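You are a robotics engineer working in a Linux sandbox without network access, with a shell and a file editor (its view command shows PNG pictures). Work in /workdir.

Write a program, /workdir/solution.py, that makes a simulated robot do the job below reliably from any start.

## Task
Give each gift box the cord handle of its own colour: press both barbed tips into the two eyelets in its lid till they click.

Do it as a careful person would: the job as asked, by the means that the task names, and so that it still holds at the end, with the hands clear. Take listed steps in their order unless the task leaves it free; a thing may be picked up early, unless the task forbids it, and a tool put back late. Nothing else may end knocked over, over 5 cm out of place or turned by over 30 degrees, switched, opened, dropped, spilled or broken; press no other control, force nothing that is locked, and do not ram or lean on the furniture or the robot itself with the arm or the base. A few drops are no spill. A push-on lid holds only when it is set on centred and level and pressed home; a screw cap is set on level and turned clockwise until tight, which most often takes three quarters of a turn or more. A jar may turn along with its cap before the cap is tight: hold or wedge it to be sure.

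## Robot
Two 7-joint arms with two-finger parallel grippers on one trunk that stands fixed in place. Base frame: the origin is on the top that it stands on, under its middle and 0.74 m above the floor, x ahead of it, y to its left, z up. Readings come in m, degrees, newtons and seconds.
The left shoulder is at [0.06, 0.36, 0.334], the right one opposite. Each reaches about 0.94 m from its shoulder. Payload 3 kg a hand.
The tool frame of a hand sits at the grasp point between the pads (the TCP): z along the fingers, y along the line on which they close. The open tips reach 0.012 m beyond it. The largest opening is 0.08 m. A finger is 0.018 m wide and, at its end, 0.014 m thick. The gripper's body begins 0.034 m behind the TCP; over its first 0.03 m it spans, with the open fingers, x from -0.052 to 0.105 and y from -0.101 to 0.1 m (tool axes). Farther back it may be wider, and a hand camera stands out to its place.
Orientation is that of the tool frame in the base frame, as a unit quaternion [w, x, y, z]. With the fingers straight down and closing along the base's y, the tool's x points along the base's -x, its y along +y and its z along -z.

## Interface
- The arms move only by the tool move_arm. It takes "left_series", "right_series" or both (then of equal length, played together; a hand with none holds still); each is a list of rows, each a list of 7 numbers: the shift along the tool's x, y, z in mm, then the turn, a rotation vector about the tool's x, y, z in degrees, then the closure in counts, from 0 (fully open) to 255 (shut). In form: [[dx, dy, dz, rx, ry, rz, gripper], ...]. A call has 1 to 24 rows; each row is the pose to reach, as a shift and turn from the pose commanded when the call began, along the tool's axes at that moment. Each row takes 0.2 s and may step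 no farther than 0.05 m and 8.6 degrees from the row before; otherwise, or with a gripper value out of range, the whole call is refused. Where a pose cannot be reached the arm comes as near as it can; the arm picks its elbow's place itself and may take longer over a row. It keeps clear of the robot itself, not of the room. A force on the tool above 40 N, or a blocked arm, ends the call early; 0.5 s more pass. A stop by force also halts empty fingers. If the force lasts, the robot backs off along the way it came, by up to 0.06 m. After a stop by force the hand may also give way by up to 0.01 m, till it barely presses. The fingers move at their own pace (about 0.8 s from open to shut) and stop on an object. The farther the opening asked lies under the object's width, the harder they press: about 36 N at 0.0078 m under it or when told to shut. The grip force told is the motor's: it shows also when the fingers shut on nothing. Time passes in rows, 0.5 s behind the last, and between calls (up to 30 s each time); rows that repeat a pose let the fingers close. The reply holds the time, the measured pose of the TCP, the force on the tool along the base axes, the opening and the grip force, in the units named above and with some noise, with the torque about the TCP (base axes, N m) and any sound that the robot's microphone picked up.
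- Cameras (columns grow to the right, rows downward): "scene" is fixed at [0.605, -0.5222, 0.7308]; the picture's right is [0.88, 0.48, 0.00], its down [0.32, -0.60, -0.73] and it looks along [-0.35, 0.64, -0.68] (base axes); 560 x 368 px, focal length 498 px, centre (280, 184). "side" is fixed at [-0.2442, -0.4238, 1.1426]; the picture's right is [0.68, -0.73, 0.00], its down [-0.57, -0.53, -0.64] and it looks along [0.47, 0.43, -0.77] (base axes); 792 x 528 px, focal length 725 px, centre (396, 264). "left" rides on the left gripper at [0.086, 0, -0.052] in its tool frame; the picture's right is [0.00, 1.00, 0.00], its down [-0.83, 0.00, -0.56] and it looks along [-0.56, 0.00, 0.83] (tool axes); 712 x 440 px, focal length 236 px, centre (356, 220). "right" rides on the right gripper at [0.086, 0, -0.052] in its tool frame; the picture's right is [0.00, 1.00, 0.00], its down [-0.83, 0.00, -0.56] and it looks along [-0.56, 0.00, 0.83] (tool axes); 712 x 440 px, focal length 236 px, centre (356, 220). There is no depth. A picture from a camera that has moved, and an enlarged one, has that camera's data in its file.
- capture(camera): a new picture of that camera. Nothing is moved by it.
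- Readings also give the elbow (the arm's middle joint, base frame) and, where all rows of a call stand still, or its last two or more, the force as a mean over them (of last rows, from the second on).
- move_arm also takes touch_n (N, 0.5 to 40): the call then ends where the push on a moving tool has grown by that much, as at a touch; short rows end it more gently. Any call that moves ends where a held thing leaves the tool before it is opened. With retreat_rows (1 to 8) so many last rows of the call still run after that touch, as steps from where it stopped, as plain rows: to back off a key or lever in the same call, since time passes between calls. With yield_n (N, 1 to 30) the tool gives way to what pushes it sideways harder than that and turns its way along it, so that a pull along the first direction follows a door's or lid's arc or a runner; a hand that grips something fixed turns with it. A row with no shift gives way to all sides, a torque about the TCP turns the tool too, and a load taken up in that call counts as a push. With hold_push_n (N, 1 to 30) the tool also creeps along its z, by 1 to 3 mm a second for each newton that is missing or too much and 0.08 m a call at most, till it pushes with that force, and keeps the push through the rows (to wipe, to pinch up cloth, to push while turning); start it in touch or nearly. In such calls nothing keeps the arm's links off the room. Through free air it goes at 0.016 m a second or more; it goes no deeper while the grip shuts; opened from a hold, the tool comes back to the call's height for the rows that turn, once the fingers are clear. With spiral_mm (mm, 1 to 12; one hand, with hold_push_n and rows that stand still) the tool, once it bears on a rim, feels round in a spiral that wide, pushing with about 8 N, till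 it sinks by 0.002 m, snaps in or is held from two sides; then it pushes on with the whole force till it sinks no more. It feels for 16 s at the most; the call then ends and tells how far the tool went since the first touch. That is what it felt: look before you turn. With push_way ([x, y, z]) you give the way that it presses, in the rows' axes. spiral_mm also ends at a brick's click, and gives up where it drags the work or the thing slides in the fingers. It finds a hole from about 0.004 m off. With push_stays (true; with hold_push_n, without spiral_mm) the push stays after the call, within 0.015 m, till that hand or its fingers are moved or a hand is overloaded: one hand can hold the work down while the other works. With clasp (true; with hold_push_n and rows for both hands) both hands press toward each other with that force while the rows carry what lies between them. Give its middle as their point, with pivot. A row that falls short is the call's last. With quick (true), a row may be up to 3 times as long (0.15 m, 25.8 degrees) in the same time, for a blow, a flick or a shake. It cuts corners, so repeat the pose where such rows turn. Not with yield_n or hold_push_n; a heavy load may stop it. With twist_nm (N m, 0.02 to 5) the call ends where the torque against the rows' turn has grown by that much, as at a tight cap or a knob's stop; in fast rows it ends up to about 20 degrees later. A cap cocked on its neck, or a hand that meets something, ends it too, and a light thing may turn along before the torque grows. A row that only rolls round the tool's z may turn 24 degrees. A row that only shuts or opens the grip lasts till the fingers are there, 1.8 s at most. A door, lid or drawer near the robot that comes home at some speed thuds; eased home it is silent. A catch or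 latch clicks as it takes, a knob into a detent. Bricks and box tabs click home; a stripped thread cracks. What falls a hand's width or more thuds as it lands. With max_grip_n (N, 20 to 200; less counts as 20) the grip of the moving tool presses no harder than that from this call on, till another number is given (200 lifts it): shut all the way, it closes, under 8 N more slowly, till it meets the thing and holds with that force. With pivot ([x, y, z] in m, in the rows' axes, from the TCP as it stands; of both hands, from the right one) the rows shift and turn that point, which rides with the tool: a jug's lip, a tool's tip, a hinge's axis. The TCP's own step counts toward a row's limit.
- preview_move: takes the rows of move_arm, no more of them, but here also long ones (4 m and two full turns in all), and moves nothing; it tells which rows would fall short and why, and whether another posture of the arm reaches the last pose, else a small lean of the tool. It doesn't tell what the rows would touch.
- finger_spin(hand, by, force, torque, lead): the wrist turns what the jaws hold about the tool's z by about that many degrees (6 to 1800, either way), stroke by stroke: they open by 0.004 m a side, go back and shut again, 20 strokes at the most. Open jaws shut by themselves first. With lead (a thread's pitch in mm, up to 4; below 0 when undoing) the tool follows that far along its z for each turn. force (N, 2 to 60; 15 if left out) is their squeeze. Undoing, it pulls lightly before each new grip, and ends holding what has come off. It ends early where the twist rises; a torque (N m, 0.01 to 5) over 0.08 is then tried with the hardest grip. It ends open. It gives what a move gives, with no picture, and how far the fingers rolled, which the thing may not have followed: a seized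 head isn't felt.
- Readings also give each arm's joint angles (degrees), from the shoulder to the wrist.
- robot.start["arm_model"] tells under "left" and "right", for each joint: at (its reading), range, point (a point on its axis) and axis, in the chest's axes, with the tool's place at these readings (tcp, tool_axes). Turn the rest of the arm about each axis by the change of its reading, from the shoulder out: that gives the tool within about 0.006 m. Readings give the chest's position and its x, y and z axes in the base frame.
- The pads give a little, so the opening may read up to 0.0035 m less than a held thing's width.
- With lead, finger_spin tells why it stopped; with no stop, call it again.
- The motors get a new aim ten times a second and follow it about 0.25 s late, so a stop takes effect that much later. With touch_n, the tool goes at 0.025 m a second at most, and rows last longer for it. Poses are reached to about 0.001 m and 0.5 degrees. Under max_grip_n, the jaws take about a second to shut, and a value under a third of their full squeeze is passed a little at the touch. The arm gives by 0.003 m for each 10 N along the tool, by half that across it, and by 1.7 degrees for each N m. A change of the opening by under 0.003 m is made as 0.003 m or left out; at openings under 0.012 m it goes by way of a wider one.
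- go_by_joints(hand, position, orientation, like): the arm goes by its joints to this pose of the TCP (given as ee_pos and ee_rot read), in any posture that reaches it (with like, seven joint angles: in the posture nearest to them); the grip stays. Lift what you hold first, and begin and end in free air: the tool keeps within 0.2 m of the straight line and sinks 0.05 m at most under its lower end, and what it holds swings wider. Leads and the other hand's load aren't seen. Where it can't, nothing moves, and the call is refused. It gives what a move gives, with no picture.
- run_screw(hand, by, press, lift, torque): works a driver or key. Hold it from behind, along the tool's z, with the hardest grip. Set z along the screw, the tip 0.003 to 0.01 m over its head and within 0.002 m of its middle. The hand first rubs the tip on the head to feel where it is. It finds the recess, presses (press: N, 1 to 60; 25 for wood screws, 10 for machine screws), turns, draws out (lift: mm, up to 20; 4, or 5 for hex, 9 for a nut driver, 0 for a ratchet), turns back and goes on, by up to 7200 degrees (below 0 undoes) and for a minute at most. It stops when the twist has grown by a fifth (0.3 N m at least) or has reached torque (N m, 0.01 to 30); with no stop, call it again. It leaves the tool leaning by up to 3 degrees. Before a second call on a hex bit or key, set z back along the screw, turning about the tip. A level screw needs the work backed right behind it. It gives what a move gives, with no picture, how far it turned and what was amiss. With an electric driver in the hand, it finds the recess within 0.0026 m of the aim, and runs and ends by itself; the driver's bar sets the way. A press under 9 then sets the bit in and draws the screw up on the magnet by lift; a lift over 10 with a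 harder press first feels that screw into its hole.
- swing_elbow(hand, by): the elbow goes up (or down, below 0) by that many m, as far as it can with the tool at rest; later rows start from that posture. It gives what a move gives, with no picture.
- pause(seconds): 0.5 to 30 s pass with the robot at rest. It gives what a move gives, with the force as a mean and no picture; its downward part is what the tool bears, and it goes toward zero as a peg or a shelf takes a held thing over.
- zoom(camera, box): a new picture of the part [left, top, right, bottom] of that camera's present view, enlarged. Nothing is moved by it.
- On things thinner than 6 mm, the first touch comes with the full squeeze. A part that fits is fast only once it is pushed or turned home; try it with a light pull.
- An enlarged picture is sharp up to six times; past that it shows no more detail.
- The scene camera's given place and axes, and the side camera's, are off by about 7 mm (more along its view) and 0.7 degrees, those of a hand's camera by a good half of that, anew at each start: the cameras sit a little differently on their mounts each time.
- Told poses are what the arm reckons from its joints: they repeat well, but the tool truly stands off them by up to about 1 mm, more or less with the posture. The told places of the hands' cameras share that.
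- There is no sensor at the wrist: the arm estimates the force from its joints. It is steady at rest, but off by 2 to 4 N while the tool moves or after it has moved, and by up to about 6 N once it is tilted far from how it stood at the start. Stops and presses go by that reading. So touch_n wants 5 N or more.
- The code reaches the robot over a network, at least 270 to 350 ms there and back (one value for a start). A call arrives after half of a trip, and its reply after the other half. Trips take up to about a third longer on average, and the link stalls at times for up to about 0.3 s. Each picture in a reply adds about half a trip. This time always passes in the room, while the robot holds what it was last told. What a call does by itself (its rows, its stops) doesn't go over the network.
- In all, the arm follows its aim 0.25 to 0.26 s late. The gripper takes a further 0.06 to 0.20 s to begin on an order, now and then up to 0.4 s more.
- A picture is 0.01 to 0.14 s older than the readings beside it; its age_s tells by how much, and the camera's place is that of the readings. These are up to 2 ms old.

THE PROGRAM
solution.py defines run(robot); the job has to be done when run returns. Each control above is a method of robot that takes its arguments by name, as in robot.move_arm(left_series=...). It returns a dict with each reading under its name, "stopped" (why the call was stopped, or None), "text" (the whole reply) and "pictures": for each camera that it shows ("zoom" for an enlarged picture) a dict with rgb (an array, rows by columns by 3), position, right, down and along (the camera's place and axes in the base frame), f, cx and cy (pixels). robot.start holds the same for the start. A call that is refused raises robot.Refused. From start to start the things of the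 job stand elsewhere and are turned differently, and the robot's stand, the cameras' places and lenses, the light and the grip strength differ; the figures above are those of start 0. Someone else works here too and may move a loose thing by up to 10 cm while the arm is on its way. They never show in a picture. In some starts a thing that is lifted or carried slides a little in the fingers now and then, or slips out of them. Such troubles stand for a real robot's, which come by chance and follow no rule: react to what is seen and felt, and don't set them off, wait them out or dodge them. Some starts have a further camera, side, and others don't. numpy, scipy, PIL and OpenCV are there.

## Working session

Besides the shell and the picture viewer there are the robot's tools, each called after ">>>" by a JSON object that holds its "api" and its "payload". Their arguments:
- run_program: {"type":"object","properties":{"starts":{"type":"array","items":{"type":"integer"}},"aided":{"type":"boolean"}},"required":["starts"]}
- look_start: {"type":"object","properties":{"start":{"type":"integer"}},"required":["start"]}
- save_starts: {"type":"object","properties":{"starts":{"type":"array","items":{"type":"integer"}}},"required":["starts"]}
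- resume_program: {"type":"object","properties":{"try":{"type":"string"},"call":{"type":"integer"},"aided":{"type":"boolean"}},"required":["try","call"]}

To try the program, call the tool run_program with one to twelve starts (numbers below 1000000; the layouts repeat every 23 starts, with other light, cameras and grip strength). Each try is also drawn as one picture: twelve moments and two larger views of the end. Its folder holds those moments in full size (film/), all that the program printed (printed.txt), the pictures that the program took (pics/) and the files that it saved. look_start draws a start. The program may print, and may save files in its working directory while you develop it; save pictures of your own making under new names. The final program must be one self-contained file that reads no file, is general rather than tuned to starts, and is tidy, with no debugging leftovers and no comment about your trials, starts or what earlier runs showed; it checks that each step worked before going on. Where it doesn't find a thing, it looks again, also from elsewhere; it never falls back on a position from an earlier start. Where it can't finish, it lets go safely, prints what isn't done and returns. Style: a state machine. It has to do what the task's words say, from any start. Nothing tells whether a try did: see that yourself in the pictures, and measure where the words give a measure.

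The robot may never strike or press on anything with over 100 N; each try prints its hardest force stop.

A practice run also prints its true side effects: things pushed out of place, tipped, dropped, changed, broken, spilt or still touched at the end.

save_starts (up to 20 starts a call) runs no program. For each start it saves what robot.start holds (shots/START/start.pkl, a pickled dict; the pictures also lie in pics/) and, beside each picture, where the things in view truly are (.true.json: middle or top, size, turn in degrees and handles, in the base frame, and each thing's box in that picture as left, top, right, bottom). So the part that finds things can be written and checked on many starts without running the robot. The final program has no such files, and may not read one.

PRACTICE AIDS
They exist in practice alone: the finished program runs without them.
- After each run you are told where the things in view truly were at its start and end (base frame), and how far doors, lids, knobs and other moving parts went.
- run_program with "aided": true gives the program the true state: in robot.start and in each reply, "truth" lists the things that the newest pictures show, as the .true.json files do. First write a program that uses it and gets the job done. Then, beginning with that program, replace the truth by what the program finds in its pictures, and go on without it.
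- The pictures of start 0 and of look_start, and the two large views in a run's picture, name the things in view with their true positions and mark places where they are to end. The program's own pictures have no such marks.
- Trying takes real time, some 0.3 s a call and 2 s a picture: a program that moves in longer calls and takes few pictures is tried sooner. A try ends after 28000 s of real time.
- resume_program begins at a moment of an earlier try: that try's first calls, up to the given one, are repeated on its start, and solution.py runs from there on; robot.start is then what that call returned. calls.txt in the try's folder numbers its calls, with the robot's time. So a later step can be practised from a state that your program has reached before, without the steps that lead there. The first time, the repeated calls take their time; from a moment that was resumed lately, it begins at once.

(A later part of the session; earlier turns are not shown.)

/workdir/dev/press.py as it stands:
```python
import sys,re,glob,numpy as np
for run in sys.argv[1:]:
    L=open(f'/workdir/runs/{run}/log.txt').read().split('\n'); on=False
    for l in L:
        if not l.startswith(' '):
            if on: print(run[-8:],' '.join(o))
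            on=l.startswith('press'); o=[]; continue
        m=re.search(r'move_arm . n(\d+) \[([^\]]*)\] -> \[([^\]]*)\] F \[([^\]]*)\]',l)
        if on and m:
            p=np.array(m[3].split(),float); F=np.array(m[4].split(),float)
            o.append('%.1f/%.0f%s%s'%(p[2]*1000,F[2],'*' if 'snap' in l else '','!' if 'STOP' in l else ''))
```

```bash
cd /workdir && cat src/b_view.py
```

```text
# ---------------------------------------------------------------- pictures

class View:
    """A picture with its camera; the mount is the camera's shift and turn from its told place."""

    def __init__(self, picture, mount):
        self.picture = picture
        self.rgb = picture["rgb"]
        self.focal, self.middle = picture["f"], np.array([picture["cx"], picture["cy"]])
        told = np.array([picture["right"], picture["down"], picture["along"]]).T
        self.origin = picture["position"] + told @ mount[:3]
        self.axes = told @ Rotation.from_rotvec(mount[3:]).as_matrix()

    def pixels(self, points):
        """Array coordinates (column, row) of points."""
        seen = (points - self.origin) @ self.axes
        return self.middle - 0.5 + self.focal * seen[..., :2] / np.maximum(seen[..., 2:], 1e-3)

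    def rays(self, pixels):
        flat = (pixels + 0.5 - self.middle) / self.focal
        return unit(np.concatenate([flat, np.ones_like(flat[..., :1])], -1) @ self.axes.T)

    def on_level(self, pixels, z):
        rays = self.rays(np.asarray(pixels, float))
        return self.origin + rays * ((z - self.origin[2]) / np.minimum(rays[..., 2:], -1e-3))

    def sample(self, points):
        """The colours seen at a grid of points; black where the picture doesn't reach."""
        where = self.pixels(points).astype(np.float32)
        return cv2.remap(self.rgb, where[..., 0], where[..., 1], cv2.INTER_LINEAR)


class Flat:
    """What a view shows of a level square, redrawn as seen from straight above."""

    def __init__(self, view, middle, reach, step):
        ticks = np.arange(-reach, reach + step / 2, step)
        self.step = step
        self.points = middle + np.stack([*np.meshgrid(ticks, ticks, indexing="ij"), np.zeros((len(ticks),) * 2)], -1)
        self.rgb = view.sample(self.points).astype(np.float32)

    def cells(self, points):
        return (points - self.points[0, 0])[..., :2] / self.step

    def at(self, layer, points):
        return map_coordinates(layer, np.moveaxis(self.cells(points), -1, 0), order=1)

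    def disc(self, radius):
        size = int(radius / self.step)
        return (np.hypot(*np.mgrid[-size:size + 1, -size:size + 1]) <= radius / self.step).astype(np.uint8)

    def blur(self, layer, sigma):
        return cv2.GaussianBlur(layer.astype(np.float32), (0, 0), sigma / self.step)

    def outline(self, points):
        """The cells inside the convex hull of points."""
        hull = cv2.convexHull(np.round(16 * self.cells(points)[:, ::-1]).clip(-1e6, 1e6).astype(np.int32))
        return cv2.fillConvexPoly(np.zeros(self.rgb.shape[:2], np.uint8), hull, 1, shift=4) > 0

    def joins(self, mask, one, other):
        """Whether two points lie on the same piece of a mask."""
        pieces = cv2.connectedComponents(mask.astype(np.uint8))[1]
        rows, columns = self.cells(np.array([one, other])).astype(int).clip(0, len(pieces) - 1).T
        return len(set(pieces[rows, columns])) == 1

    def blobs(self, mask, radius):
        """The mask's parts that are thick enough to hold a disc."""
        count, labels = cv2.connectedComponents(cv2.morphologyEx(mask.astype(np.uint8), cv2.MORPH_OPEN,
                                                                 self.disc(radius)))
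        return [labels == label for label in range(1, count)]


def colour_plane(rgb):
    """Each colour as a complex number: its angle is the hue and its size the saturation."""
    rgb = rgb.astype(np.float32)
    return rgb @ np.exp(2j * np.pi / 3 * np.arange(3)).astype(np.complex64) / (rgb.max(-1) + 10)


def tint(rgb, hue):
    """How much each colour is of this hue, from 0 to 1."""
    colour = colour_plane(rgb) * np.complex64(np.exp(-1j * np.radians(hue)))
    return np.clip((colour.real - 1.1 * np.abs(colour.imag)) / 0.4, 0.0, 1.0)


def vivid_hues(view):
    """The hues of the strongly coloured things in a view."""
    colour = colour_plane(cv2.blur(view.rgb, (3, 3)))
    counts = np.histogram(np.angle(colour[np.abs(colour) > 0.4], deg=True), 360, (-180, 180))[0]
    counts = gaussian_filter1d(counts.astype(float), 5.0, mode="wrap")
    tallest = np.max([np.roll(counts, shift) for shift in range(-25, 26)], 0)
    return np.flatnonzero((counts == tallest) & (counts > 0.03 * counts.max())) - 179.5


def polish(score, start, steps):
    """The nearby arguments that give the highest score, and that score."""
    simplex = np.vstack([np.zeros(len(steps)), np.eye(len(steps))])
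    best = minimize(lambda change: -score(start + change * steps), simplex[0], method="Nelder-Mead",
                    options={"initial_simplex": simplex, "xatol": 0.03, "fatol": 1e-3})
    return start + best.x * steps, -best.fun


def find_eyelet(view, near, reach):
    """The middle of the pale or dark dot on a lid within reach of a place, or None."""
    flat = Flat(view, near, reach + 0.009, 0.0004)
    chroma = flat.blur(flat.rgb.max(-1) - flat.rgb.min(-1), 0.0005)
    lid = np.median(chroma)
    if lid < 15:
        return None
    lack = np.clip(1 - chroma / lid, 0.0, 1.0)
    dot = flat.disc(0.8 * EYELET_RADIUS)
    round_it = heading(np.arange(0.0, 360.0, 30.0)) * 0.007
    inside = cv2.filter2D(lack, -1, dot / dot.sum())
    within = np.linalg.norm(flat.points - near, axis=-1) < reach
    places = flat.points[within]
    contrast = inside[within] - np.sort(flat.at(lack, places[:, None] + round_it), 1)[:, -2]
    if contrast.max() < 0.2:
        return None
    middle = places[contrast.argmax()]
    level = 0.4 * flat.at(inside, middle[None])[0]
    for _ in range(3):
        weight = np.clip(lack - level, 0.0, level) * (np.linalg.norm(flat.points - middle, axis=-1) < 0.0058)
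        middle = np.average(flat.points.reshape(-1, 3), 0, weight.ravel() + 1e-9)
    return middle


def find_box(view, hue, farthest):
    """The box of this hue by its outline, no farther ahead than given, or None."""
    flat = Flat(view, np.array([0.35, 0.0, LID_Z]), 0.52, 0.004)
    found = []
    for blob in flat.blobs(tint(flat.rgb, hue) > 0.5, 0.016):
        if not 0.6 < blob.sum() * flat.step ** 2 / (4 * BOX_HALF[0] * BOX_HALF[1]) < 3.5:
            continue
        middle = flat.points[blob].mean(0)
        if middle[0] > farthest:
            continue
        near = Flat(view, middle, 0.13, 0.0015)
        parts = near.blobs(tint(near.rgb, hue) > 0.5, 0.004)
        if not parts:
            continue
        shape = max(parts, key=np.sum)

        def match(values):
            corners = Box(hue, np.r_[values[:2], LID_Z], values[2]).corners()
            lid, whole = near.outline(corners[1::2]), near.outline(view.on_level(view.pixels(corners), LID_Z))
            return ((shape & lid).sum() - (shape & ~whole).sum()) / lid.sum()

        first = max((np.r_[middle[:2], angle] for angle in range(0, 180, 15)), key=match)
        found.append(polish(match, first, np.array([0.008, 0.008, 8.0])))
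    values, score = max(found, key=lambda fit: fit[1], default=(None, 0.0))
    return Box(hue, np.r_[values[:2], LID_Z], values[2]) if score > 0.85 else None


def settle_on_eyelets(view, box, reach=0.008):
    """Move a box onto those of its empty eyelets that the view shows, and tell how many they are."""
    seen = {which: find_eyelet(view, box.eyelet(which), reach) for which in (0, 1) if not box.seated[which]}
    seen = {which: place for which, place in seen.items() if place is not None}
    if len(seen) == 2:
        if abs(np.linalg.norm(seen[1] - seen[0]) - EYELET_GAP) > 0.004:
            return 0
        box.angle = bearing(seen[1] - seen[0])
    if seen:
        box.middle = box.middle + np.mean([place - box.eyelet(which) for which, place in seen.items()], 0)
    return len(seen)


def patch(along, across):
    return np.array(list(product(along, across))) / 1000


SLEEVE_SPOTS = patch(np.arange(-18.5, 0, 3.4), (-4.5, -1.5, 1.5, 4.5))
BESIDE_SPOTS = patch(np.arange(-17.0, 0, 3.0), (-8.5, 8.5))
AHEAD_SPOTS = patch((1.5, 4.0), (-4.5, -1.5, 1.5, 4.5))
BARB_SPOTS = patch((3.0, 5.0, 7.0, 9.0), (-1.0, 1.0))
BESIDE_BARB_SPOTS = patch((4.0, 8.0), (-7.0, 7.0))
CORD_SPOTS = patch((-25.0, -28.0), (0.0,))


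class Traces:
    """What a view shows of one box's handle in a square of the table."""

    def __init__(self, view, box, boxes, middle, reach, step):
        self.box, self.boxes = box, boxes
        self.flat = flat = Flat(view, np.r_[middle[:2], SLEEVE_RADIUS], reach, step)
        self.colour = colour = tint(flat.rgb, box.hue)
        for other in boxes:
            hidden = flat.outline(view.on_level(view.pixels(other.corners()), SLEEVE_RADIUS))
            colour[cv2.dilate(hidden.astype(np.uint8), flat.disc(0.003)) > 0] = 0.0
        for blob in flat.blobs(colour > 0.5, 0.012):
            colour[cv2.dilate(blob.astype(np.uint8), flat.disc(0.006)) > 0] = 0.0
        self.soft, self.light = flat.blur(colour, 0.0007), flat.blur(np.log(flat.rgb.min(-1) + 10), 0.0007)

    @property
    def places(self):
        """The places that the handle covers."""
        return self.flat.points[self.colour > 0.35]

    def marks(self, values):
        """For a sleeve's front and heading: the colour on, beside and ahead of it, the barb and the cord."""
        axes = np.array([heading(values[2]), heading(values[2] + 90.0)])

        def mean(layer, spots):
            return self.flat.at(layer, np.r_[values[:2], 0.0] + spots @ axes).mean()

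        barb = np.clip(mean(self.light, BARB_SPOTS) - mean(self.light, BESIDE_BARB_SPOTS), -0.3, 0.6)
        return (mean(self.soft, SLEEVE_SPOTS), mean(self.soft, BESIDE_SPOTS), mean(self.soft, AHEAD_SPOTS),
                barb, mean(self.soft, CORD_SPOTS))

    def match(self, values):
        return np.dot(self.marks(values), (1.0, -0.6, -0.45, 0.4, 0.1))

    def tip_near(self, values):
        values, score = polish(self.match, values, np.array([0.002, 0.002, 8.0]))
        return Tip(self.box, np.r_[values[:2], SLEEVE_RADIUS], wrap(values[2]), score)

    def tips(self):
        """The tips that lie flat, the clearest first."""
        flat, found, tips = self.flat, [], []
        for blob in flat.blobs(self.colour > 0.5, 0.004):
            places = flat.points[blob][:, :2]
            order = places[np.argsort(places @ np.linalg.eigh(np.cov(places.T))[1][:, 1])]
            for part in np.array_split(order, int(np.clip(len(order) * flat.step ** 2 / 0.00016, 1, 6))):
                guesses = (np.r_[part.mean(0) + 0.011 * heading(angle)[:2], angle] for angle in range(0, 360, 15))
                found.append(self.tip_near(max(guesses, key=self.match)))
        for tip in sorted(found, key=lambda tip: -tip.score):
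            has_barb = self.marks(np.r_[tip.front[:2], tip.angle])[3] > 0.08
            if tip.score > 0.68 and has_barb and all(tip.is_apart_from(other) for other in tips):
                tips.append(tip)
        if len(tips) > 1:
            any_colour = np.max([tint(flat.rgb, other.hue) for other in self.boxes], 0)
            ends = tips[0].middle, tips[1].middle
            covered = flat.joins(any_colour > 0.15, *ends) and not flat.joins(self.colour > 0.15, *ends)
            tips[0].covered = tips[1].covered = covered
        return tips


def fit_mount(views, eyelets):
    """The camera's shift and turn that make these views agree on the eyelets, or None if they show too few."""
    sightings = []
    for view in views:
        seen = {k: find_eyelet(view, eyelet, 0.018) for k, eyelet in enumerate(eyelets)}
        seen = {k: view.pixels(place) for k, place in seen.items() if place is not None}
        if seen:
            sightings.append((view.picture, list(seen), np.array(list(seen.values()))))
    if len(sightings) < 4:
        return None

    def misses(values):
        mount, places = values[:6], values[6:].reshape(-1, 2)
        parts = [(View(picture, mount).on_level(pixels, LID_Z)[:, :2] - places[which]).ravel() / 0.0003
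                 for picture, which, pixels in sightings]
        return np.concatenate(parts + [mount / np.repeat([0.004, 0.008], 3), (places - eyelets[:, :2]).ravel() / 0.02])

    values = np.r_[np.zeros(6), eyelets[:, :2].ravel()]
    for scale in (10.0, 1.0):
        fit = least_squares(misses, values, loss="cauchy", f_scale=scale, x_scale=0.001)
        values = fit.x
    return values[:6] if np.median(np.abs(fit.fun)) < 2.0 else None


def tip_edges():
    """Points on the edges of an eight-sided tip that points along x, from its nose.

    Each row has the place, the edge's direction, the normals of the faces that meet
    there, and whether the edge is on the round barb and so shows only as an outline.
    """
    def corner(ring, angle):
        back, radius = TIP_PROFILE[ring]
        return np.r_[-back, radius / np.cos(np.pi / 8) * heading(angle)[:2]]

    def normal(ring, angle):
        back, wider = TIP_PROFILE[ring + 1] - TIP_PROFILE[ring]
        return np.r_[wider, back * heading(angle)[:2]]

    edges = []
    for ring, angle in product(range(1, len(TIP_PROFILE) - 1), np.arange(0.0, 360.0, 45.0)):
        start, face = corner(ring, angle + 22.5), normal(ring, angle)
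        edges.append((start, corner(ring, angle - 22.5), face, normal(ring - 1, angle), False))
        if TIP_PROFILE[ring + 1, 0] > TIP_PROFILE[ring, 0]:
            edges.append((start, corner(ring + 1, angle + 22.5), face, normal(ring, angle + 45.0),
                          TIP_PROFILE[ring, 0] < BARB_LENGTH))
    rows = []
    for start, end, *rest in edges:
        count = int(np.linalg.norm(end - start) / 0.0016) + 1
        rows += [np.hstack([start + (end - start) * (k + 0.5) / count, unit(end - start), *rest]) for k in range(count)]
    return np.array(rows)


TIP_EDGES = tip_edges()


class Edges:
    """Which way a view's edges run, with faint and strong ones made alike."""

    def __init__(self, view, blur):
        smooth = cv2.GaussianBlur(np.sqrt(view.rgb.astype(np.float32) + 4), (0, 0), blur)
        down, right = np.gradient(smooth, axis=(0, 1))
        twice = ((right + 1j * down) ** 2).sum(-1)
        size = np.sqrt(np.abs(twice)).astype(np.float32)
        twice /= (size + 1e-6) * (cv2.dilate(size, np.ones((2 * int(2 * blur) + 1,) * 2, np.uint8)) + 0.08 / blur)
        self.view, self.layer = view, np.dstack([twice.real, twice.imag]).astype(np.float32)

    def match(self, noses, axes):
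        """How well a tip with each of these noses and axes fits the edges, from 0 to 1."""
        place, way, one, other = np.split(TIP_EDGES[:, :12], 4, axis=1)
        eye = (self.view.origin - noses)[:, None] @ axes - place
        one, other = (eye * one).sum(-1) > 0, (eye * other).sum(-1) > 0
        seen = np.where(TIP_EDGES[:, 12] > 0, one ^ other, one | other)
        pixels, further = (self.view.pixels(noses[:, None] + points @ axes.transpose(0, 2, 1))
                           for points in (place, place + 1e-4 * way))
        angle = 2 * np.arctan2(*np.moveaxis(further - pixels, -1, 0)[::-1])
        found = cv2.remap(self.layer, pixels.astype(np.float32), None, cv2.INTER_LINEAR)
        across = -found[..., 0] * np.cos(angle) - found[..., 1] * np.sin(angle)
        return (seen * np.maximum(across, 0.0)).sum(1) / seen.sum(1)


def fit_tip(view, tips_at, ticks):
    """The values at which a tip fits a view best, and how well; the search starts from a grid of ticks.

    tips_at gives the noses and the axes for rows of values.
    """
    steps = np.array([row[1] - row[0] for row in ticks])
    moves = np.array([move for move in product((-1, 0, 1), repeat=len(ticks)) if np.abs(move).sum() <= 2])
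    values = np.array(list(product(*ticks)), float)
    edges = Edges(view, 3.0)
    scores = np.concatenate([edges.match(*tips_at(part)) for part in np.array_split(values, len(values) // 400 + 1)])
    for blur, share, rounds, kept in ((3.0, 0.45, 3, 12), (1.8, 0.22, 4, 6), (1.2, 0.09, 6, 3)):
        edges, values = Edges(view, blur), values[np.argsort(-scores)[:kept]]
        for _ in range(rounds):
            near = values[:, None] + share * steps * moves
            scores = edges.match(*tips_at(near.reshape(-1, len(ticks)))).reshape(near.shape[:2])
            values, scores = near[np.arange(len(near)), scores.argmax(1)], scores.max(1)
    return values[scores.argmax()], scores.max()


def rolled(along, side, roll):
    """Axes of tips with these directions, rolled about them."""
    cos, sin = np.moveaxis(heading(roll)[..., :2, None], -2, 0)
    third = np.cross(along, side)
    return np.stack([along, cos * side + sin * third, cos * third - sin * side], -1)


def fit_hold(view, place, turn, hold):
    """How the tip sits in the fingers by the hand's own view, or None if it isn't seen there."""
    ray = unit(hold.middle - CAMERA_AT)
    shifts = np.array([np.cross(ray, SIDE), SIDE, ray]) / 1000

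    def tips_at(values):
        along = heading(hold.slant + values[:, 3])[:, [0, 2, 1]]
        noses = hold.middle + values[:, :3] @ shifts + TIP_LENGTH / 2 * along
        return place + noses @ turn.T, turn @ rolled(along, SIDE, values[:, 4])

    values, score = fit_tip(view, tips_at, [np.arange(-10, 10.1, 0.625), np.arange(-1.5, 1.6, 0.75), (-6, 0, 6),
                                            np.arange(-24, 25, 12), (0, 22.5)])
    if score < 0.39:
        return None
    if abs(values[2]) < 3.0 and abs(values[3]) < 4.0:
        # Distance and slant are the least sure, so a small change in them is mostly noise.
        values[2:4] *= 0.2
    return Hold((tips_at(values[None])[0][0] - place) @ turn, wrap(hold.slant + values[3]))
```

```bash
cd /workdir && cat src/c_arm.py; cat dev/dbg.py; cat lg.sh; cat dev/ed.py; cat dev/t3.py; ls dev runs
```

```text
# ---------------------------------------------------------------- the arms

class Chain:
    """An arm's kinematics, for many postures at once."""

    def __init__(self, model, chest):
        self.rest = np.array(model["at"])
        self.low, self.high = np.array(model["range"]).T
        self.points = np.array(model["point"]) + chest
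        self.axes = unit(np.array(model["axis"]))
        self.cross = np.array([np.cross(np.eye(3), axis) for axis in self.axes])
        self.tcp = np.array(model["tcp"]) + chest
        self.tool = np.array(model["tool_axes"]).T

    def forward(self, joints):
        """The tool's places and axes, and each joint's point and axis."""
        count = len(joints)
        turn, shift = np.tile(np.eye(3), (count, 1, 1)), np.zeros((count, 3))
        points, axes = np.zeros((count, 7, 3)), np.zeros((count, 7, 3))
        angles = np.radians(joints - self.rest)[..., None, None]
        for i, cross in enumerate(self.cross):
            points[:, i], axes[:, i] = turn @ self.points[i] + shift, turn @ self.axes[i]
            turn = turn @ (np.eye(3) + np.sin(angles[:, i]) * cross + (1 - np.cos(angles[:, i])) * (cross @ cross))
            shift = points[:, i] - turn @ self.points[i]
        return turn @ self.tcp + shift, turn @ self.tool, points, axes

    def seeds(self, place, turn):
        """First guesses for each tool pose, with the elbow and the wrist in several postures."""
        postures = np.array([(swing, 30, -0.7 * swing, 130, wrist, 30, 0)
                             for swing in (-40, -20, 0, 25, 45, 62, 80) for wrist in (-120, 0, 120)], float)
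        joints = np.tile(postures, (len(place), 1))
        place, turn = np.repeat(place, len(postures), 0), np.repeat(turn, len(postures), 0)
        reach = place - 0.2 * turn[:, :, 2] - self.points[0]
        joints[:, 0] += np.degrees(np.arctan2(reach[:, 1], reach[:, 0])) * self.axes[0, 2]
        _, tool, _, axes = self.forward(joints)
        rest = tool.transpose(0, 2, 1) @ turn
        roll = np.arctan2(rest[:, 1, 0] - rest[:, 0, 1], rest[:, 0, 0] + rest[:, 1, 1])
        joints[:, 6] += np.degrees(roll) * np.sign((axes[:, 6] * tool[:, :, 2]).sum(1))
        return joints, len(postures)

    def solve(self, place, turn, joints, fresh=False, lever=0.3):
        """Joint angles near the given ones, and how far inside their ranges they are (below 0: no solution).

        A fresh guess first keeps its shoulder's swing, then gives it up to get off the joints' limits.
        The lever weighs the tool's turn against its place.
        """
        middle, span = (self.low + self.high) / 2, (self.high - self.low) / 2
        for left in range(18 if fresh else 7, 0, -1):
            at, tool, points, axes = self.forward(joints)
            error = np.c_[place - at, lever * Rotation.from_matrix(turn @ tool.transpose(0, 2, 1)).as_rotvec()]
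            slope = np.concatenate([np.cross(axes, at[:, None] - points), lever * axes], 2)
            wish = np.zeros_like(joints)
            if left > 9:
                slope[:, 0] = 0.0
            elif fresh and left > 2:
                joints = middle + wrap(joints - middle)
                wish = np.radians(np.sign(middle - joints) * np.clip(np.abs(joints - middle) - span + 16, 0, 16))
            error_left = error - np.einsum("nj,njk->nk", wish, slope)
            inner = slope.transpose(0, 2, 1) @ slope + 1e-4 * np.eye(6)
            step = wish + (slope @ np.linalg.solve(inner, error_left[..., None]))[..., 0]
            joints = joints + np.degrees(step * np.minimum(1.0, 0.6 / (np.abs(step).max(1, keepdims=True) + 1e-9)))
        margin = (span - np.abs(joints - middle)).min(1)
        return joints, np.where(np.linalg.norm(error, axis=1) < 0.002, margin, -99.0)

    def link_spheres(self, joints):
        """The elbow, the forearm and the wrist as spheres' middles."""
        points, axes = self.forward(joints)[2:]
        share = np.linspace(0.0, 1.0, 6)[:, None]
        elbow, across = points[:, 3, None], 0.05 * axes[:, 3, None]
        forearm = elbow * (1 - share) + points[:, 5, None] * share
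        return np.concatenate([elbow + across, elbow - across, forearm], 1)

    def parked_line(self):
        """A line through the parked arm, from its foot to its hand."""
        place, _, points, _ = self.forward(PARK_JOINTS[None])
        return [points[0, 0] * LEVEL, points[0, 0], points[0, 2], points[0, 5], place[0] + 0.05 * UP]


class Arm:
    """One arm: its readings, its moves and its camera."""

    def __init__(self, robot, side):
        self.robot, self.side = robot, side
        self.chain = Chain(robot.start["arm_model"][side], np.array(robot.start["chest position"]))
        self.neighbour = [point * [1, -1, 1] for point in self.chain.parked_line()]
        self.reply = robot.start
        self.closure = 0.0
        self.mount = np.zeros(6)
        self.parked = False
        lens = robot.start["pictures"][side]
        self.focal, self.picture_size = lens["f"], np.array(lens["rgb"].shape[1::-1])

    def read(self, name):
        return np.array(self.reply[f"{self.side}_{name}"], float)

    @property
    def place(self):
        return self.read("ee_pos")

    @property
    def turn(self):
        return Rotation.from_quat(np.roll(self.read("ee_rot"), -1)).as_matrix()

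    @property
    def joints(self):
        return self.read("joint angles")

    @property
    def pose(self):
        turn = self.turn
        angle = bearing(turn[:, 1]) - 90.0
        return np.r_[self.place, angle, np.degrees(np.arctan2(turn[:, 2] @ heading(angle), -turn[2, 2]))]

    def send(self, rows, **options):
        self.reply = self.robot.move_arm(**{f"{self.side}_series": rows}, **options)
        return not self.reply["stopped"]

    def row(self, origin, place, turn):
        shift = origin[1].T @ (place - origin[0]) * 1000
        spin = Rotation.from_matrix(origin[1].T @ turn).as_rotvec(degrees=True)
        return [*map(float, shift), *map(float, spin), self.closure]

    def steps(self, poses, stride, swing):
        """Tool frames from here through the poses, no more than a stride and a swing apart."""
        steps = [(self.place, self.turn)]
        for place, turn in zip(*frames(poses)):
            last_place, last_turn = steps[-1]
            spin = Rotation.from_matrix(last_turn.T @ turn).as_rotvec(degrees=True)
            count = int(max(np.linalg.norm(place - last_place) / stride, np.linalg.norm(spin) / swing)) + 1
            steps += [(last_place + (place - last_place) * share,
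                       last_turn @ Rotation.from_rotvec(spin * share, degrees=True).as_matrix())
                      for share in np.arange(1, count + 1) / count]
        return steps

    def reaches(self, poses):
        """Whether the robot expects to get through these poses from its present posture."""
        steps = self.steps(poses, 0.25, 30.0)
        rows = [self.row(steps[0], *step) for step in steps[1:25]]
        return "short" not in self.robot.preview_move(**{f"{self.side}_series": rows})["text"]

    def follow(self, poses, stride=0.035, **options):
        """Go through the poses in straight lines; tell whether the last one was reached."""
        steps = self.steps(poses, stride, 7.5)
        for first in range(0, len(steps) - 1, 22):
            if not self.send([self.row(steps[first], *step) for step in steps[first + 1:first + 23]], **options):
                return False
        return self.is_at(*steps[-1])

    def is_at(self, place, turn):
        off = Rotation.from_matrix(self.turn.T @ turn).magnitude()
        return np.linalg.norm(self.place - place) < 0.005 and np.degrees(off) < 3.0

    def nudge(self, shift, **options):
        """Shift the commanded pose by a short step in base axes."""
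        row = self.row((np.zeros(3), self.turn), np.asarray(shift, float), self.turn)
        return self.send([row, row], **options)

    def set_opening(self, width):
        self.closure = float(255 * (1 - width / 0.08))

    def grip(self, width):
        self.set_opening(width)
        self.send([[0, 0, 0, 0, 0, 0, self.closure]] * 3)

    def swing_to(self, joints):
        """Go to a posture by the joints; tell whether that worked."""
        place, turn = (part[0] for part in self.chain.forward(joints[None])[:2])
        quaternion = np.roll(Rotation.from_matrix(turn).as_quat(), 1)
        try:
            self.reply = self.robot.go_by_joints(hand=self.side, position=place.tolist(),
                                                 orientation=quaternion.tolist(), like=joints.tolist())
        except self.robot.Refused:
            return False
        return self.is_at(place, turn)

    def look(self, target=None, radius=None):
        """A picture from the hand's camera: all of it, or enlarged about a target."""
        if target is None:
            return View(self.robot.capture(camera=self.side)["pictures"][self.side], self.mount)
        seen = CAMERA_AXES.T @ (self.turn.T @ (target - self.place) - CAMERA_AT)
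        depth, size = max(seen[2], 0.02), self.picture_size
        half = size / size[1] * np.clip(self.focal * radius / depth, size[1] / 12, size[1] / 2)
        middle = np.clip(size / 2 + self.focal * seen[:2] / depth, half, size - half)
        box = np.round(np.r_[middle - half, middle + half]).astype(int).tolist()
        return View(self.robot.zoom(camera=self.side, box=box)["pictures"]["zoom"], self.mount)


# ---- development wrapper
import pickle, time, traceback
np.set_printoptions(precision=4, suppress=True, linewidth=220)
class Spy:
    def __init__(s, robot, log):
        s.r, s.log, s.start, s.Refused, s.n, s.t, s.truth = robot, log, robot.start, robot.Refused, 0, 0.0, robot.start.get('truth')
        s.known = {}
    def __getattr__(s, name):
        def call(**k):
            s.n += 1
            try: r = getattr(s.r, name)(**k)
            except s.Refused as e:
                s.log(f'    #{s.n} {name} REFUSED {str(e)[:200]}'); raise
            s.t = r.get('time_s', s.t); s.truth = r.get('truth', s.truth)
            side = k.get('hand') or k.get('camera') or ('left' if 'left_series' in k else 'right')
            o = f'    #{s.n} {s.t:.1f} {name} {side[0]}'
            if name == 'preview_move': o += ' ' + r['text'][:200].replace('\n', ' ')
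            elif name in ('move_arm', 'go_by_joints'):
                if name == 'move_arm': o += ' n%d %s' % (len(k[side + '_series']), np.round(k[side + '_series'][-1], 1))
                else: o += ' like %s' % np.round(k['like'])
                o += ' -> %s F %s w %.4f q %s' % (np.array(r[side + '_ee_pos']), np.array(r[side + '_wrist_force']), r[side + '_gripper_width'], np.round(r[side + '_joint angles']))
                if r['stopped']: o += ' STOPPED ' + str(r['stopped'])
            o += ''.join(' <' + l + '>' for l in r.get('text', '').split('\n') if 'heard' in l)
            s.log(o)
            for t in r.get('truth') or []:
                if 'gift' in t['name']:
                    c = np.r_[t['centre'], t['yaw'] / 1000]; old = s.known.get(t['name'])
                    if old is not None and np.abs(c - old).max() > 0.0025: s.log(f'    TRUTH moved {t["name"]} {old} -> {c}')
                    if old is None or np.abs(c - old).max() > 0.0025: s.known[t['name']] = c
            return r
        return call
def run(robot):
    f = open('log.txt', 'w')
    def log(x): f.write(x + '\n'); f.flush()
    spy = Spy(robot, log); job = Job(spy); state = job.start; seq = []; shots = []
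    look = Arm.look
    def spy_look(arm, *a):
        v = look(arm, *a); p = dict(v.picture); p['rgb'] = cv2.imencode('.png', p['rgb'])[1]
        shots.append(dict(n=spy.n, state=state.__name__, side=arm.side, pic=p, mount=arm.mount, place=arm.place, turn=arm.turn, args=a, truth=spy.truth,
                          hold=job.hold and (job.hold.nose, job.hold.slant), hue=job.tip and job.box.hue, width=float(arm.read('gripper_width')),
                          boxes=[(b.hue, b.middle, b.angle, list(b.seated)) for b in job.world.boxes], foot=job.world.chart_foot))
        return v
    Arm.look = spy_look
    fh = fit_hold
    def spy_fit(view, place, turn, hold, *a):
        h = fh(view, place, turn, hold, *a); log('    hold %s %.1f -> %s' % (hold.nose * 1000, hold.slant, h and '%s %.1f' % (h.nose * 1000, h.slant))); return h
    globals()['fit_hold'] = spy_fit
    try:
        while state:
            name = state.__name__; t0 = time.process_time(); log(f'{name} @{spy.t:.1f} #{spy.n}'); seq.append(name)
            nxt = state(); W = job.world
            if name in ('survey', 'find_boxes', 'locate_eyelet', 'aim'): log('  boxes ' + '; '.join('%d %s %.1f %s m%d' % (b.hue, b.middle[:2], b.angle, np.array(b.seated, int), b.mishaps) for b in W.boxes))
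            if name == 'survey': log('  tips ' + '; '.join('%d %s %.0f s%.2f c%d' % (t.box.hue, t.front[:2].round(3), t.angle, t.score, t.covered) for t in W.tips))
            if name == 'calibrate': log('  mounts ' + ' '.join(str(a.mount * 1000) for a in job.arms))
            if name in ('choose', 'carry') and job.plan: log('  plan %s hue %d cost %.1f first %s last %s about %s' % (job.plan.arm.side, job.box.hue, job.plan.cost, job.plan.poses[0].round(3), job.plan.poses[-1].round(3), job.plan.about if isinstance(job.plan.about, int) else ''))
            log('  cpu %.1f' % (time.process_time() - t0)); state = nxt
            if spy.t > 800: log('TIME OUT'); break
    except Exception:
        log(traceback.format_exc()); print(traceback.format_exc()[-600:])
    pickle.dump(shots, open('shots.pkl', 'wb'))
    short = dict(survey='S', choose='c', approach='a', grasp='g', carry='C', locate_eyelet='l', aim='m', press='P', lay_down='L', let_go='o ', finish='F')
    print('%.0f s' % spy.t, ''.join(short.get(x, '' if x in ('start', 'find_boxes', 'calibrate') else '[' + x + ']') for x in seq), [sum(b.seated) for b in job.world.boxes])
#!/bin/bash
# lg.sh run from to : condensed log between call numbers
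awk -v a=${2:-0} -v b=${3:-99999} '{ if (match($0,/#[0-9]+/)) n=substr($0,RSTART+1,RLENGTH-1)+0; if (n>=a && n<=b) print }' /workdir/runs/$1/log.txt | grep -vE "zoom|capture|cpu|is in reach" | sed 's/ n[0-9]* \[[^]]*\]//; s/like \[[^]]*\]//; s/  */ /g' | cut -c1-${4:-170}
A,B,C,D,J=['/workdir/src/'+x+'.py' for x in('a_head','b_view','c_arm','d_world','e_job')]
def sub(f,a,b,c=1):
    s=open(f).read(); assert s.count(a)>=1,(f,a); open(f,'w').write(s.replace(a,b,c))
def fn(f,start,end,new):
    """replace from the line that starts with start up to (not including) end"""
    s=open(f).read(); i=s.index(start); j=len(s) if end is None else s.index(end,i+1); open(f,'w').write(s[:i]+new+s[j:])
import sys,time; sys.path.insert(0,'/workdir/dev')
from data import *
for f in('a_head','b_view','c_arm','d_world'): exec(open(f'/workdir/src/{f}.py').read())
np.set_printoptions(precision=2,suppress=True,linewidth=200)
M=pickle.load(open('/workdir/dev/mounts.pkl','rb'))
def world(s):
    L=load(s); vs=[View(l[2],M[s,'right']) for l in L[:5]]
    W=World(); W.boxes=[b for b in [find_box(vs[3],h,1.0) or find_box(vs[1],h,1.0) or find_box(vs[2],h,1.0) for h in vivid_hues(vs[0])] if b]
    for b in W.boxes:
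        for v in vs[1:]: settle_on_eyelets(v,b,0.015)
    W.chart_foot=max(b.corners()[:,0].max() for b in W.boxes)
    for b in W.boxes:
        T=Traces(vs[0],b,W.boxes,np.array([0.15,0,0]),0.4,0.0015); t,c=T.tips(),T.places; W.tips+=[x for x in t if x.front[0]<W.chart_foot]; W.cords[b]=c
    class R: start=pickle.load(open(f'/workdir/shots/{s}/start.pkl','rb'))
    return W,[Arm(R,x) for x in('right','left')]
if __name__=='__main__':
  for s in map(int,sys.argv[1:]):
    W,arms=world(s)
    for b in W.boxes:
        t0=time.time(); lo=lay_outs(W,arms,b); t1=time.time()
        tips=[t for t in W.tips if t.box is b]; pl=plan_handle(W,arms,b,tips)
        print(s,'box',b.hue,b.middle[:2],round(b.angle),[(w,a,round(float(c),1)) for w,a,c in lo[:4]],round(t1-t0,1),round(time.time()-t1,1))
        for t in tips:
            o=''
            for a in arms:
              for p in [p for p in pl if p.about is t and p.arm is a][:1]:
                fwd=abs(wrap(p.poses[3,3]-t.angle))>90 and p.poses[3,4]<-30
                o+=' | %s %s tilt %.0f c%.1f'%(p.arm.side[0],'DIRECT' if fwd else 'relay',p.poses[3,4],p.cost)
            print('     tip',t.front[:2],round(t.angle),'cov',int(t.covered),'cr %.1f'%crowding(W,t),o)
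        if pl and not (abs(wrap(pl[0].poses[3,3]-pl[0].about.angle))>90 and pl[0].poses[3,4]<-30):
            t0=time.time(); p=pl[0]; q=reached_from(W,p.joints[0],plan_lay_down(W,arms,p.arm,Hold.of(p.about,*frames(p.poses[3])),b),None,12)
            print('        lay',[(x.about.front[:2],x.about.angle,x.poses[0,:2],round(float(x.cost),1)) for x in q[:2]],round(time.time()-t0,1))
dev:
bk.py
cal1.py
collect.py
data.py
dbg.py
e1.py
e2.py
e3.py
e4.py
e5.py
e6.py
e7.py
e8.py
ed.py
g1.py
inhand.py
kin.py
kinc.py
lib0.py
mounts.pkl
outl.py
press.py
sh.py
t1.py
t10.py
t11.py
t2.py
t3.py
t4.py
t5.py
t6.py
t7.py
t8.py
t9.py
w1.py
w2.py
w3.py
w4.py

runs:
002_start0
003_start0
004_start0
005_start0
006_start0
007_start0
008_start0
009_start0
010_start0
010_start5
011_start1
011_start10
011_start11
011_start2
011_start3
011_start4
011_start6
011_start7
011_start8
011_start9
012_start0
012_start4
013_start0
013_start1
013_start2
013_start3
013_start5
013_start6
013_start7
013_start8
014_start0
014_start7
```

```bash
cd /workdir && python dev/press.py 014_start0 014_start7 | cut -c1-260
```

```text
4_start0 97.4/-1 90.6/4 89.4/10 87.6/13 87.5/23 86.4/31 82.3/31 79.8/29 78.1/34 78.0/5! 107.3/2 97.3/3 90.7/1 88.5/-0 84.8/1 81.8/-1 79.8/6 78.7/13 77.5/18 77.5/30 78.1/4! 108.0/1 97.5/0 90.6/1 87.2/0 84.1/1 82.3/5 82.3/15 82.2/26 79.1/26 77.6/31 77.0/39 97.2/
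4_start0 97.4/-1 91.0/2 90.0/6 88.1/11 88.1/20 87.7/30 85.6/32 84.1/37 83.8/3! 110.9/-1 97.4/-0 90.5/-1 88.1/1 86.1/5 84.2/9 83.4/16 82.7/24 77.7/17* 78.0/3
4_start0 95.7/2 89.7/2 88.9/8 86.8/13 86.7/21 86.5/29 85.8/32 81.1/29 80.7/34 79.1/-1! 109.5/-1 96.1/1 88.9/0 85.6/0 84.3/5 84.3/12 84.2/20 83.5/28 80.1/26 75.2/-0! 102.9/2 95.7/0 88.8/1 85.9/0 82.6/2 79.3/0 76.5/0 75.2/4 75.1/11 75.2/2! 102.9/-1 95.8/1 88.6/1
4_start0 96.3/2 90.0/4 89.5/10 88.4/15 86.4/20 86.4/25 86.3/33 86.1/3! 110.3/-4 97.2/-3 91.2/4 91.1/12 88.1/11 87.6/17 86.8/24 86.2/29 84.6/34 84.4/1! 111.7/-4 96.4/1 89.7/1 89.1/6 89.0/14 88.6/21 88.1/27 87.4/32 85.8/37 85.0/0! 112.3/1 96.5/1 89.9/1 87.1/-0 8
4_start0 96.9/0 90.4/3 89.9/7 89.2/12 88.4/17 87.9/22 86.3/26 86.2/32 85.3/36 95.0/-3 98.0/-4 91.3/-4 88.0/-3 86.3/1 86.3/7 86.2/13 86.1/20 85.6/25 85.1/29 98.5/-4 97.6/-3 90.2/-2 87.6/-2 85.8/2 85.8/9 85.8/15 85.7/22 85.5/28 84.7/32 98.0/1 97.1/-0 89.2/0 87.8
4_start7 96.0/-1 89.8/2 89.1/8 87.3/12 87.3/25 86.5/33 85.4/-0! 107.9/-1 96.3/-1 89.4/2 87.9/5 86.6/11 85.7/19 84.1/24 79.9/20* 80.0/3
4_start7 97.7/2 91.9/2 90.1/9 89.6/13 88.1/17 88.0/24 87.8/31 87.7/36 96.7/-4 98.1/-4 91.2/-3 88.8/-0 88.7/8 88.0/11 87.9/18 87.8/26 87.4/33 86.8/34 98.1/-5 98.2/-3 90.9/-2 88.1/-2 87.9/5 87.9/13 86.8/18 86.8/24 86.7/32 86.4/38 97.7/-5 98.1/-4 91.1/-3 88.7/-3 
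4_start7 97.1/1 90.6/2 89.6/9 88.7/14 88.1/19 86.5/23 86.5/31 86.4/38 86.4/2! 113.8/-6 98.3/2 91.5/4 91.5/10 88.6/12 88.4/20 87.9/26 87.0/30 86.1/33 84.0/33 80.8/33 96.8/-1 97.0/1 90.2/-1 87.7/-0 84.4/1 84.3/8 83.9/14 83.4/17 81.7/23 79.2/23 77.7/27 96.9/-1 97
4_start7 96.7/-1 90.1/3 89.8/9 88.5/15 87.0/17 86.9/23 86.0/30 84.5/31 82.9/36 81.8/40 96.8/-6 96.9/-6 89.5/-2 87.4/-1 84.1/-1 83.0/5 83.0/11 82.2/16 82.2/23 82.2/30 82.0/37 96.3/-6 97.7/-4 91.1/-2 87.5/-2 84.8/0 82.8/1 82.7/8 82.7/16 81.8/22 81.8/29 81.7/36 9
4_start7 98.0/2 91.6/3 90.1/8 89.2/13 87.7/16 87.6/25 87.4/32 87.1/36 86.9/3! 114.5/-2 97.6/0 91.0/1 89.2/5 88.5/10 87.0/17 87.0/24 86.8/31 86.4/36 86.4/2! 113.5/-1 97.5/1 91.6/5 91.6/14 91.5/20 97.5/-1 97.4/-0 91.3/1 90.8/8 88.0/8 86.3/13 86.3/21 86.2/28 86.0
```

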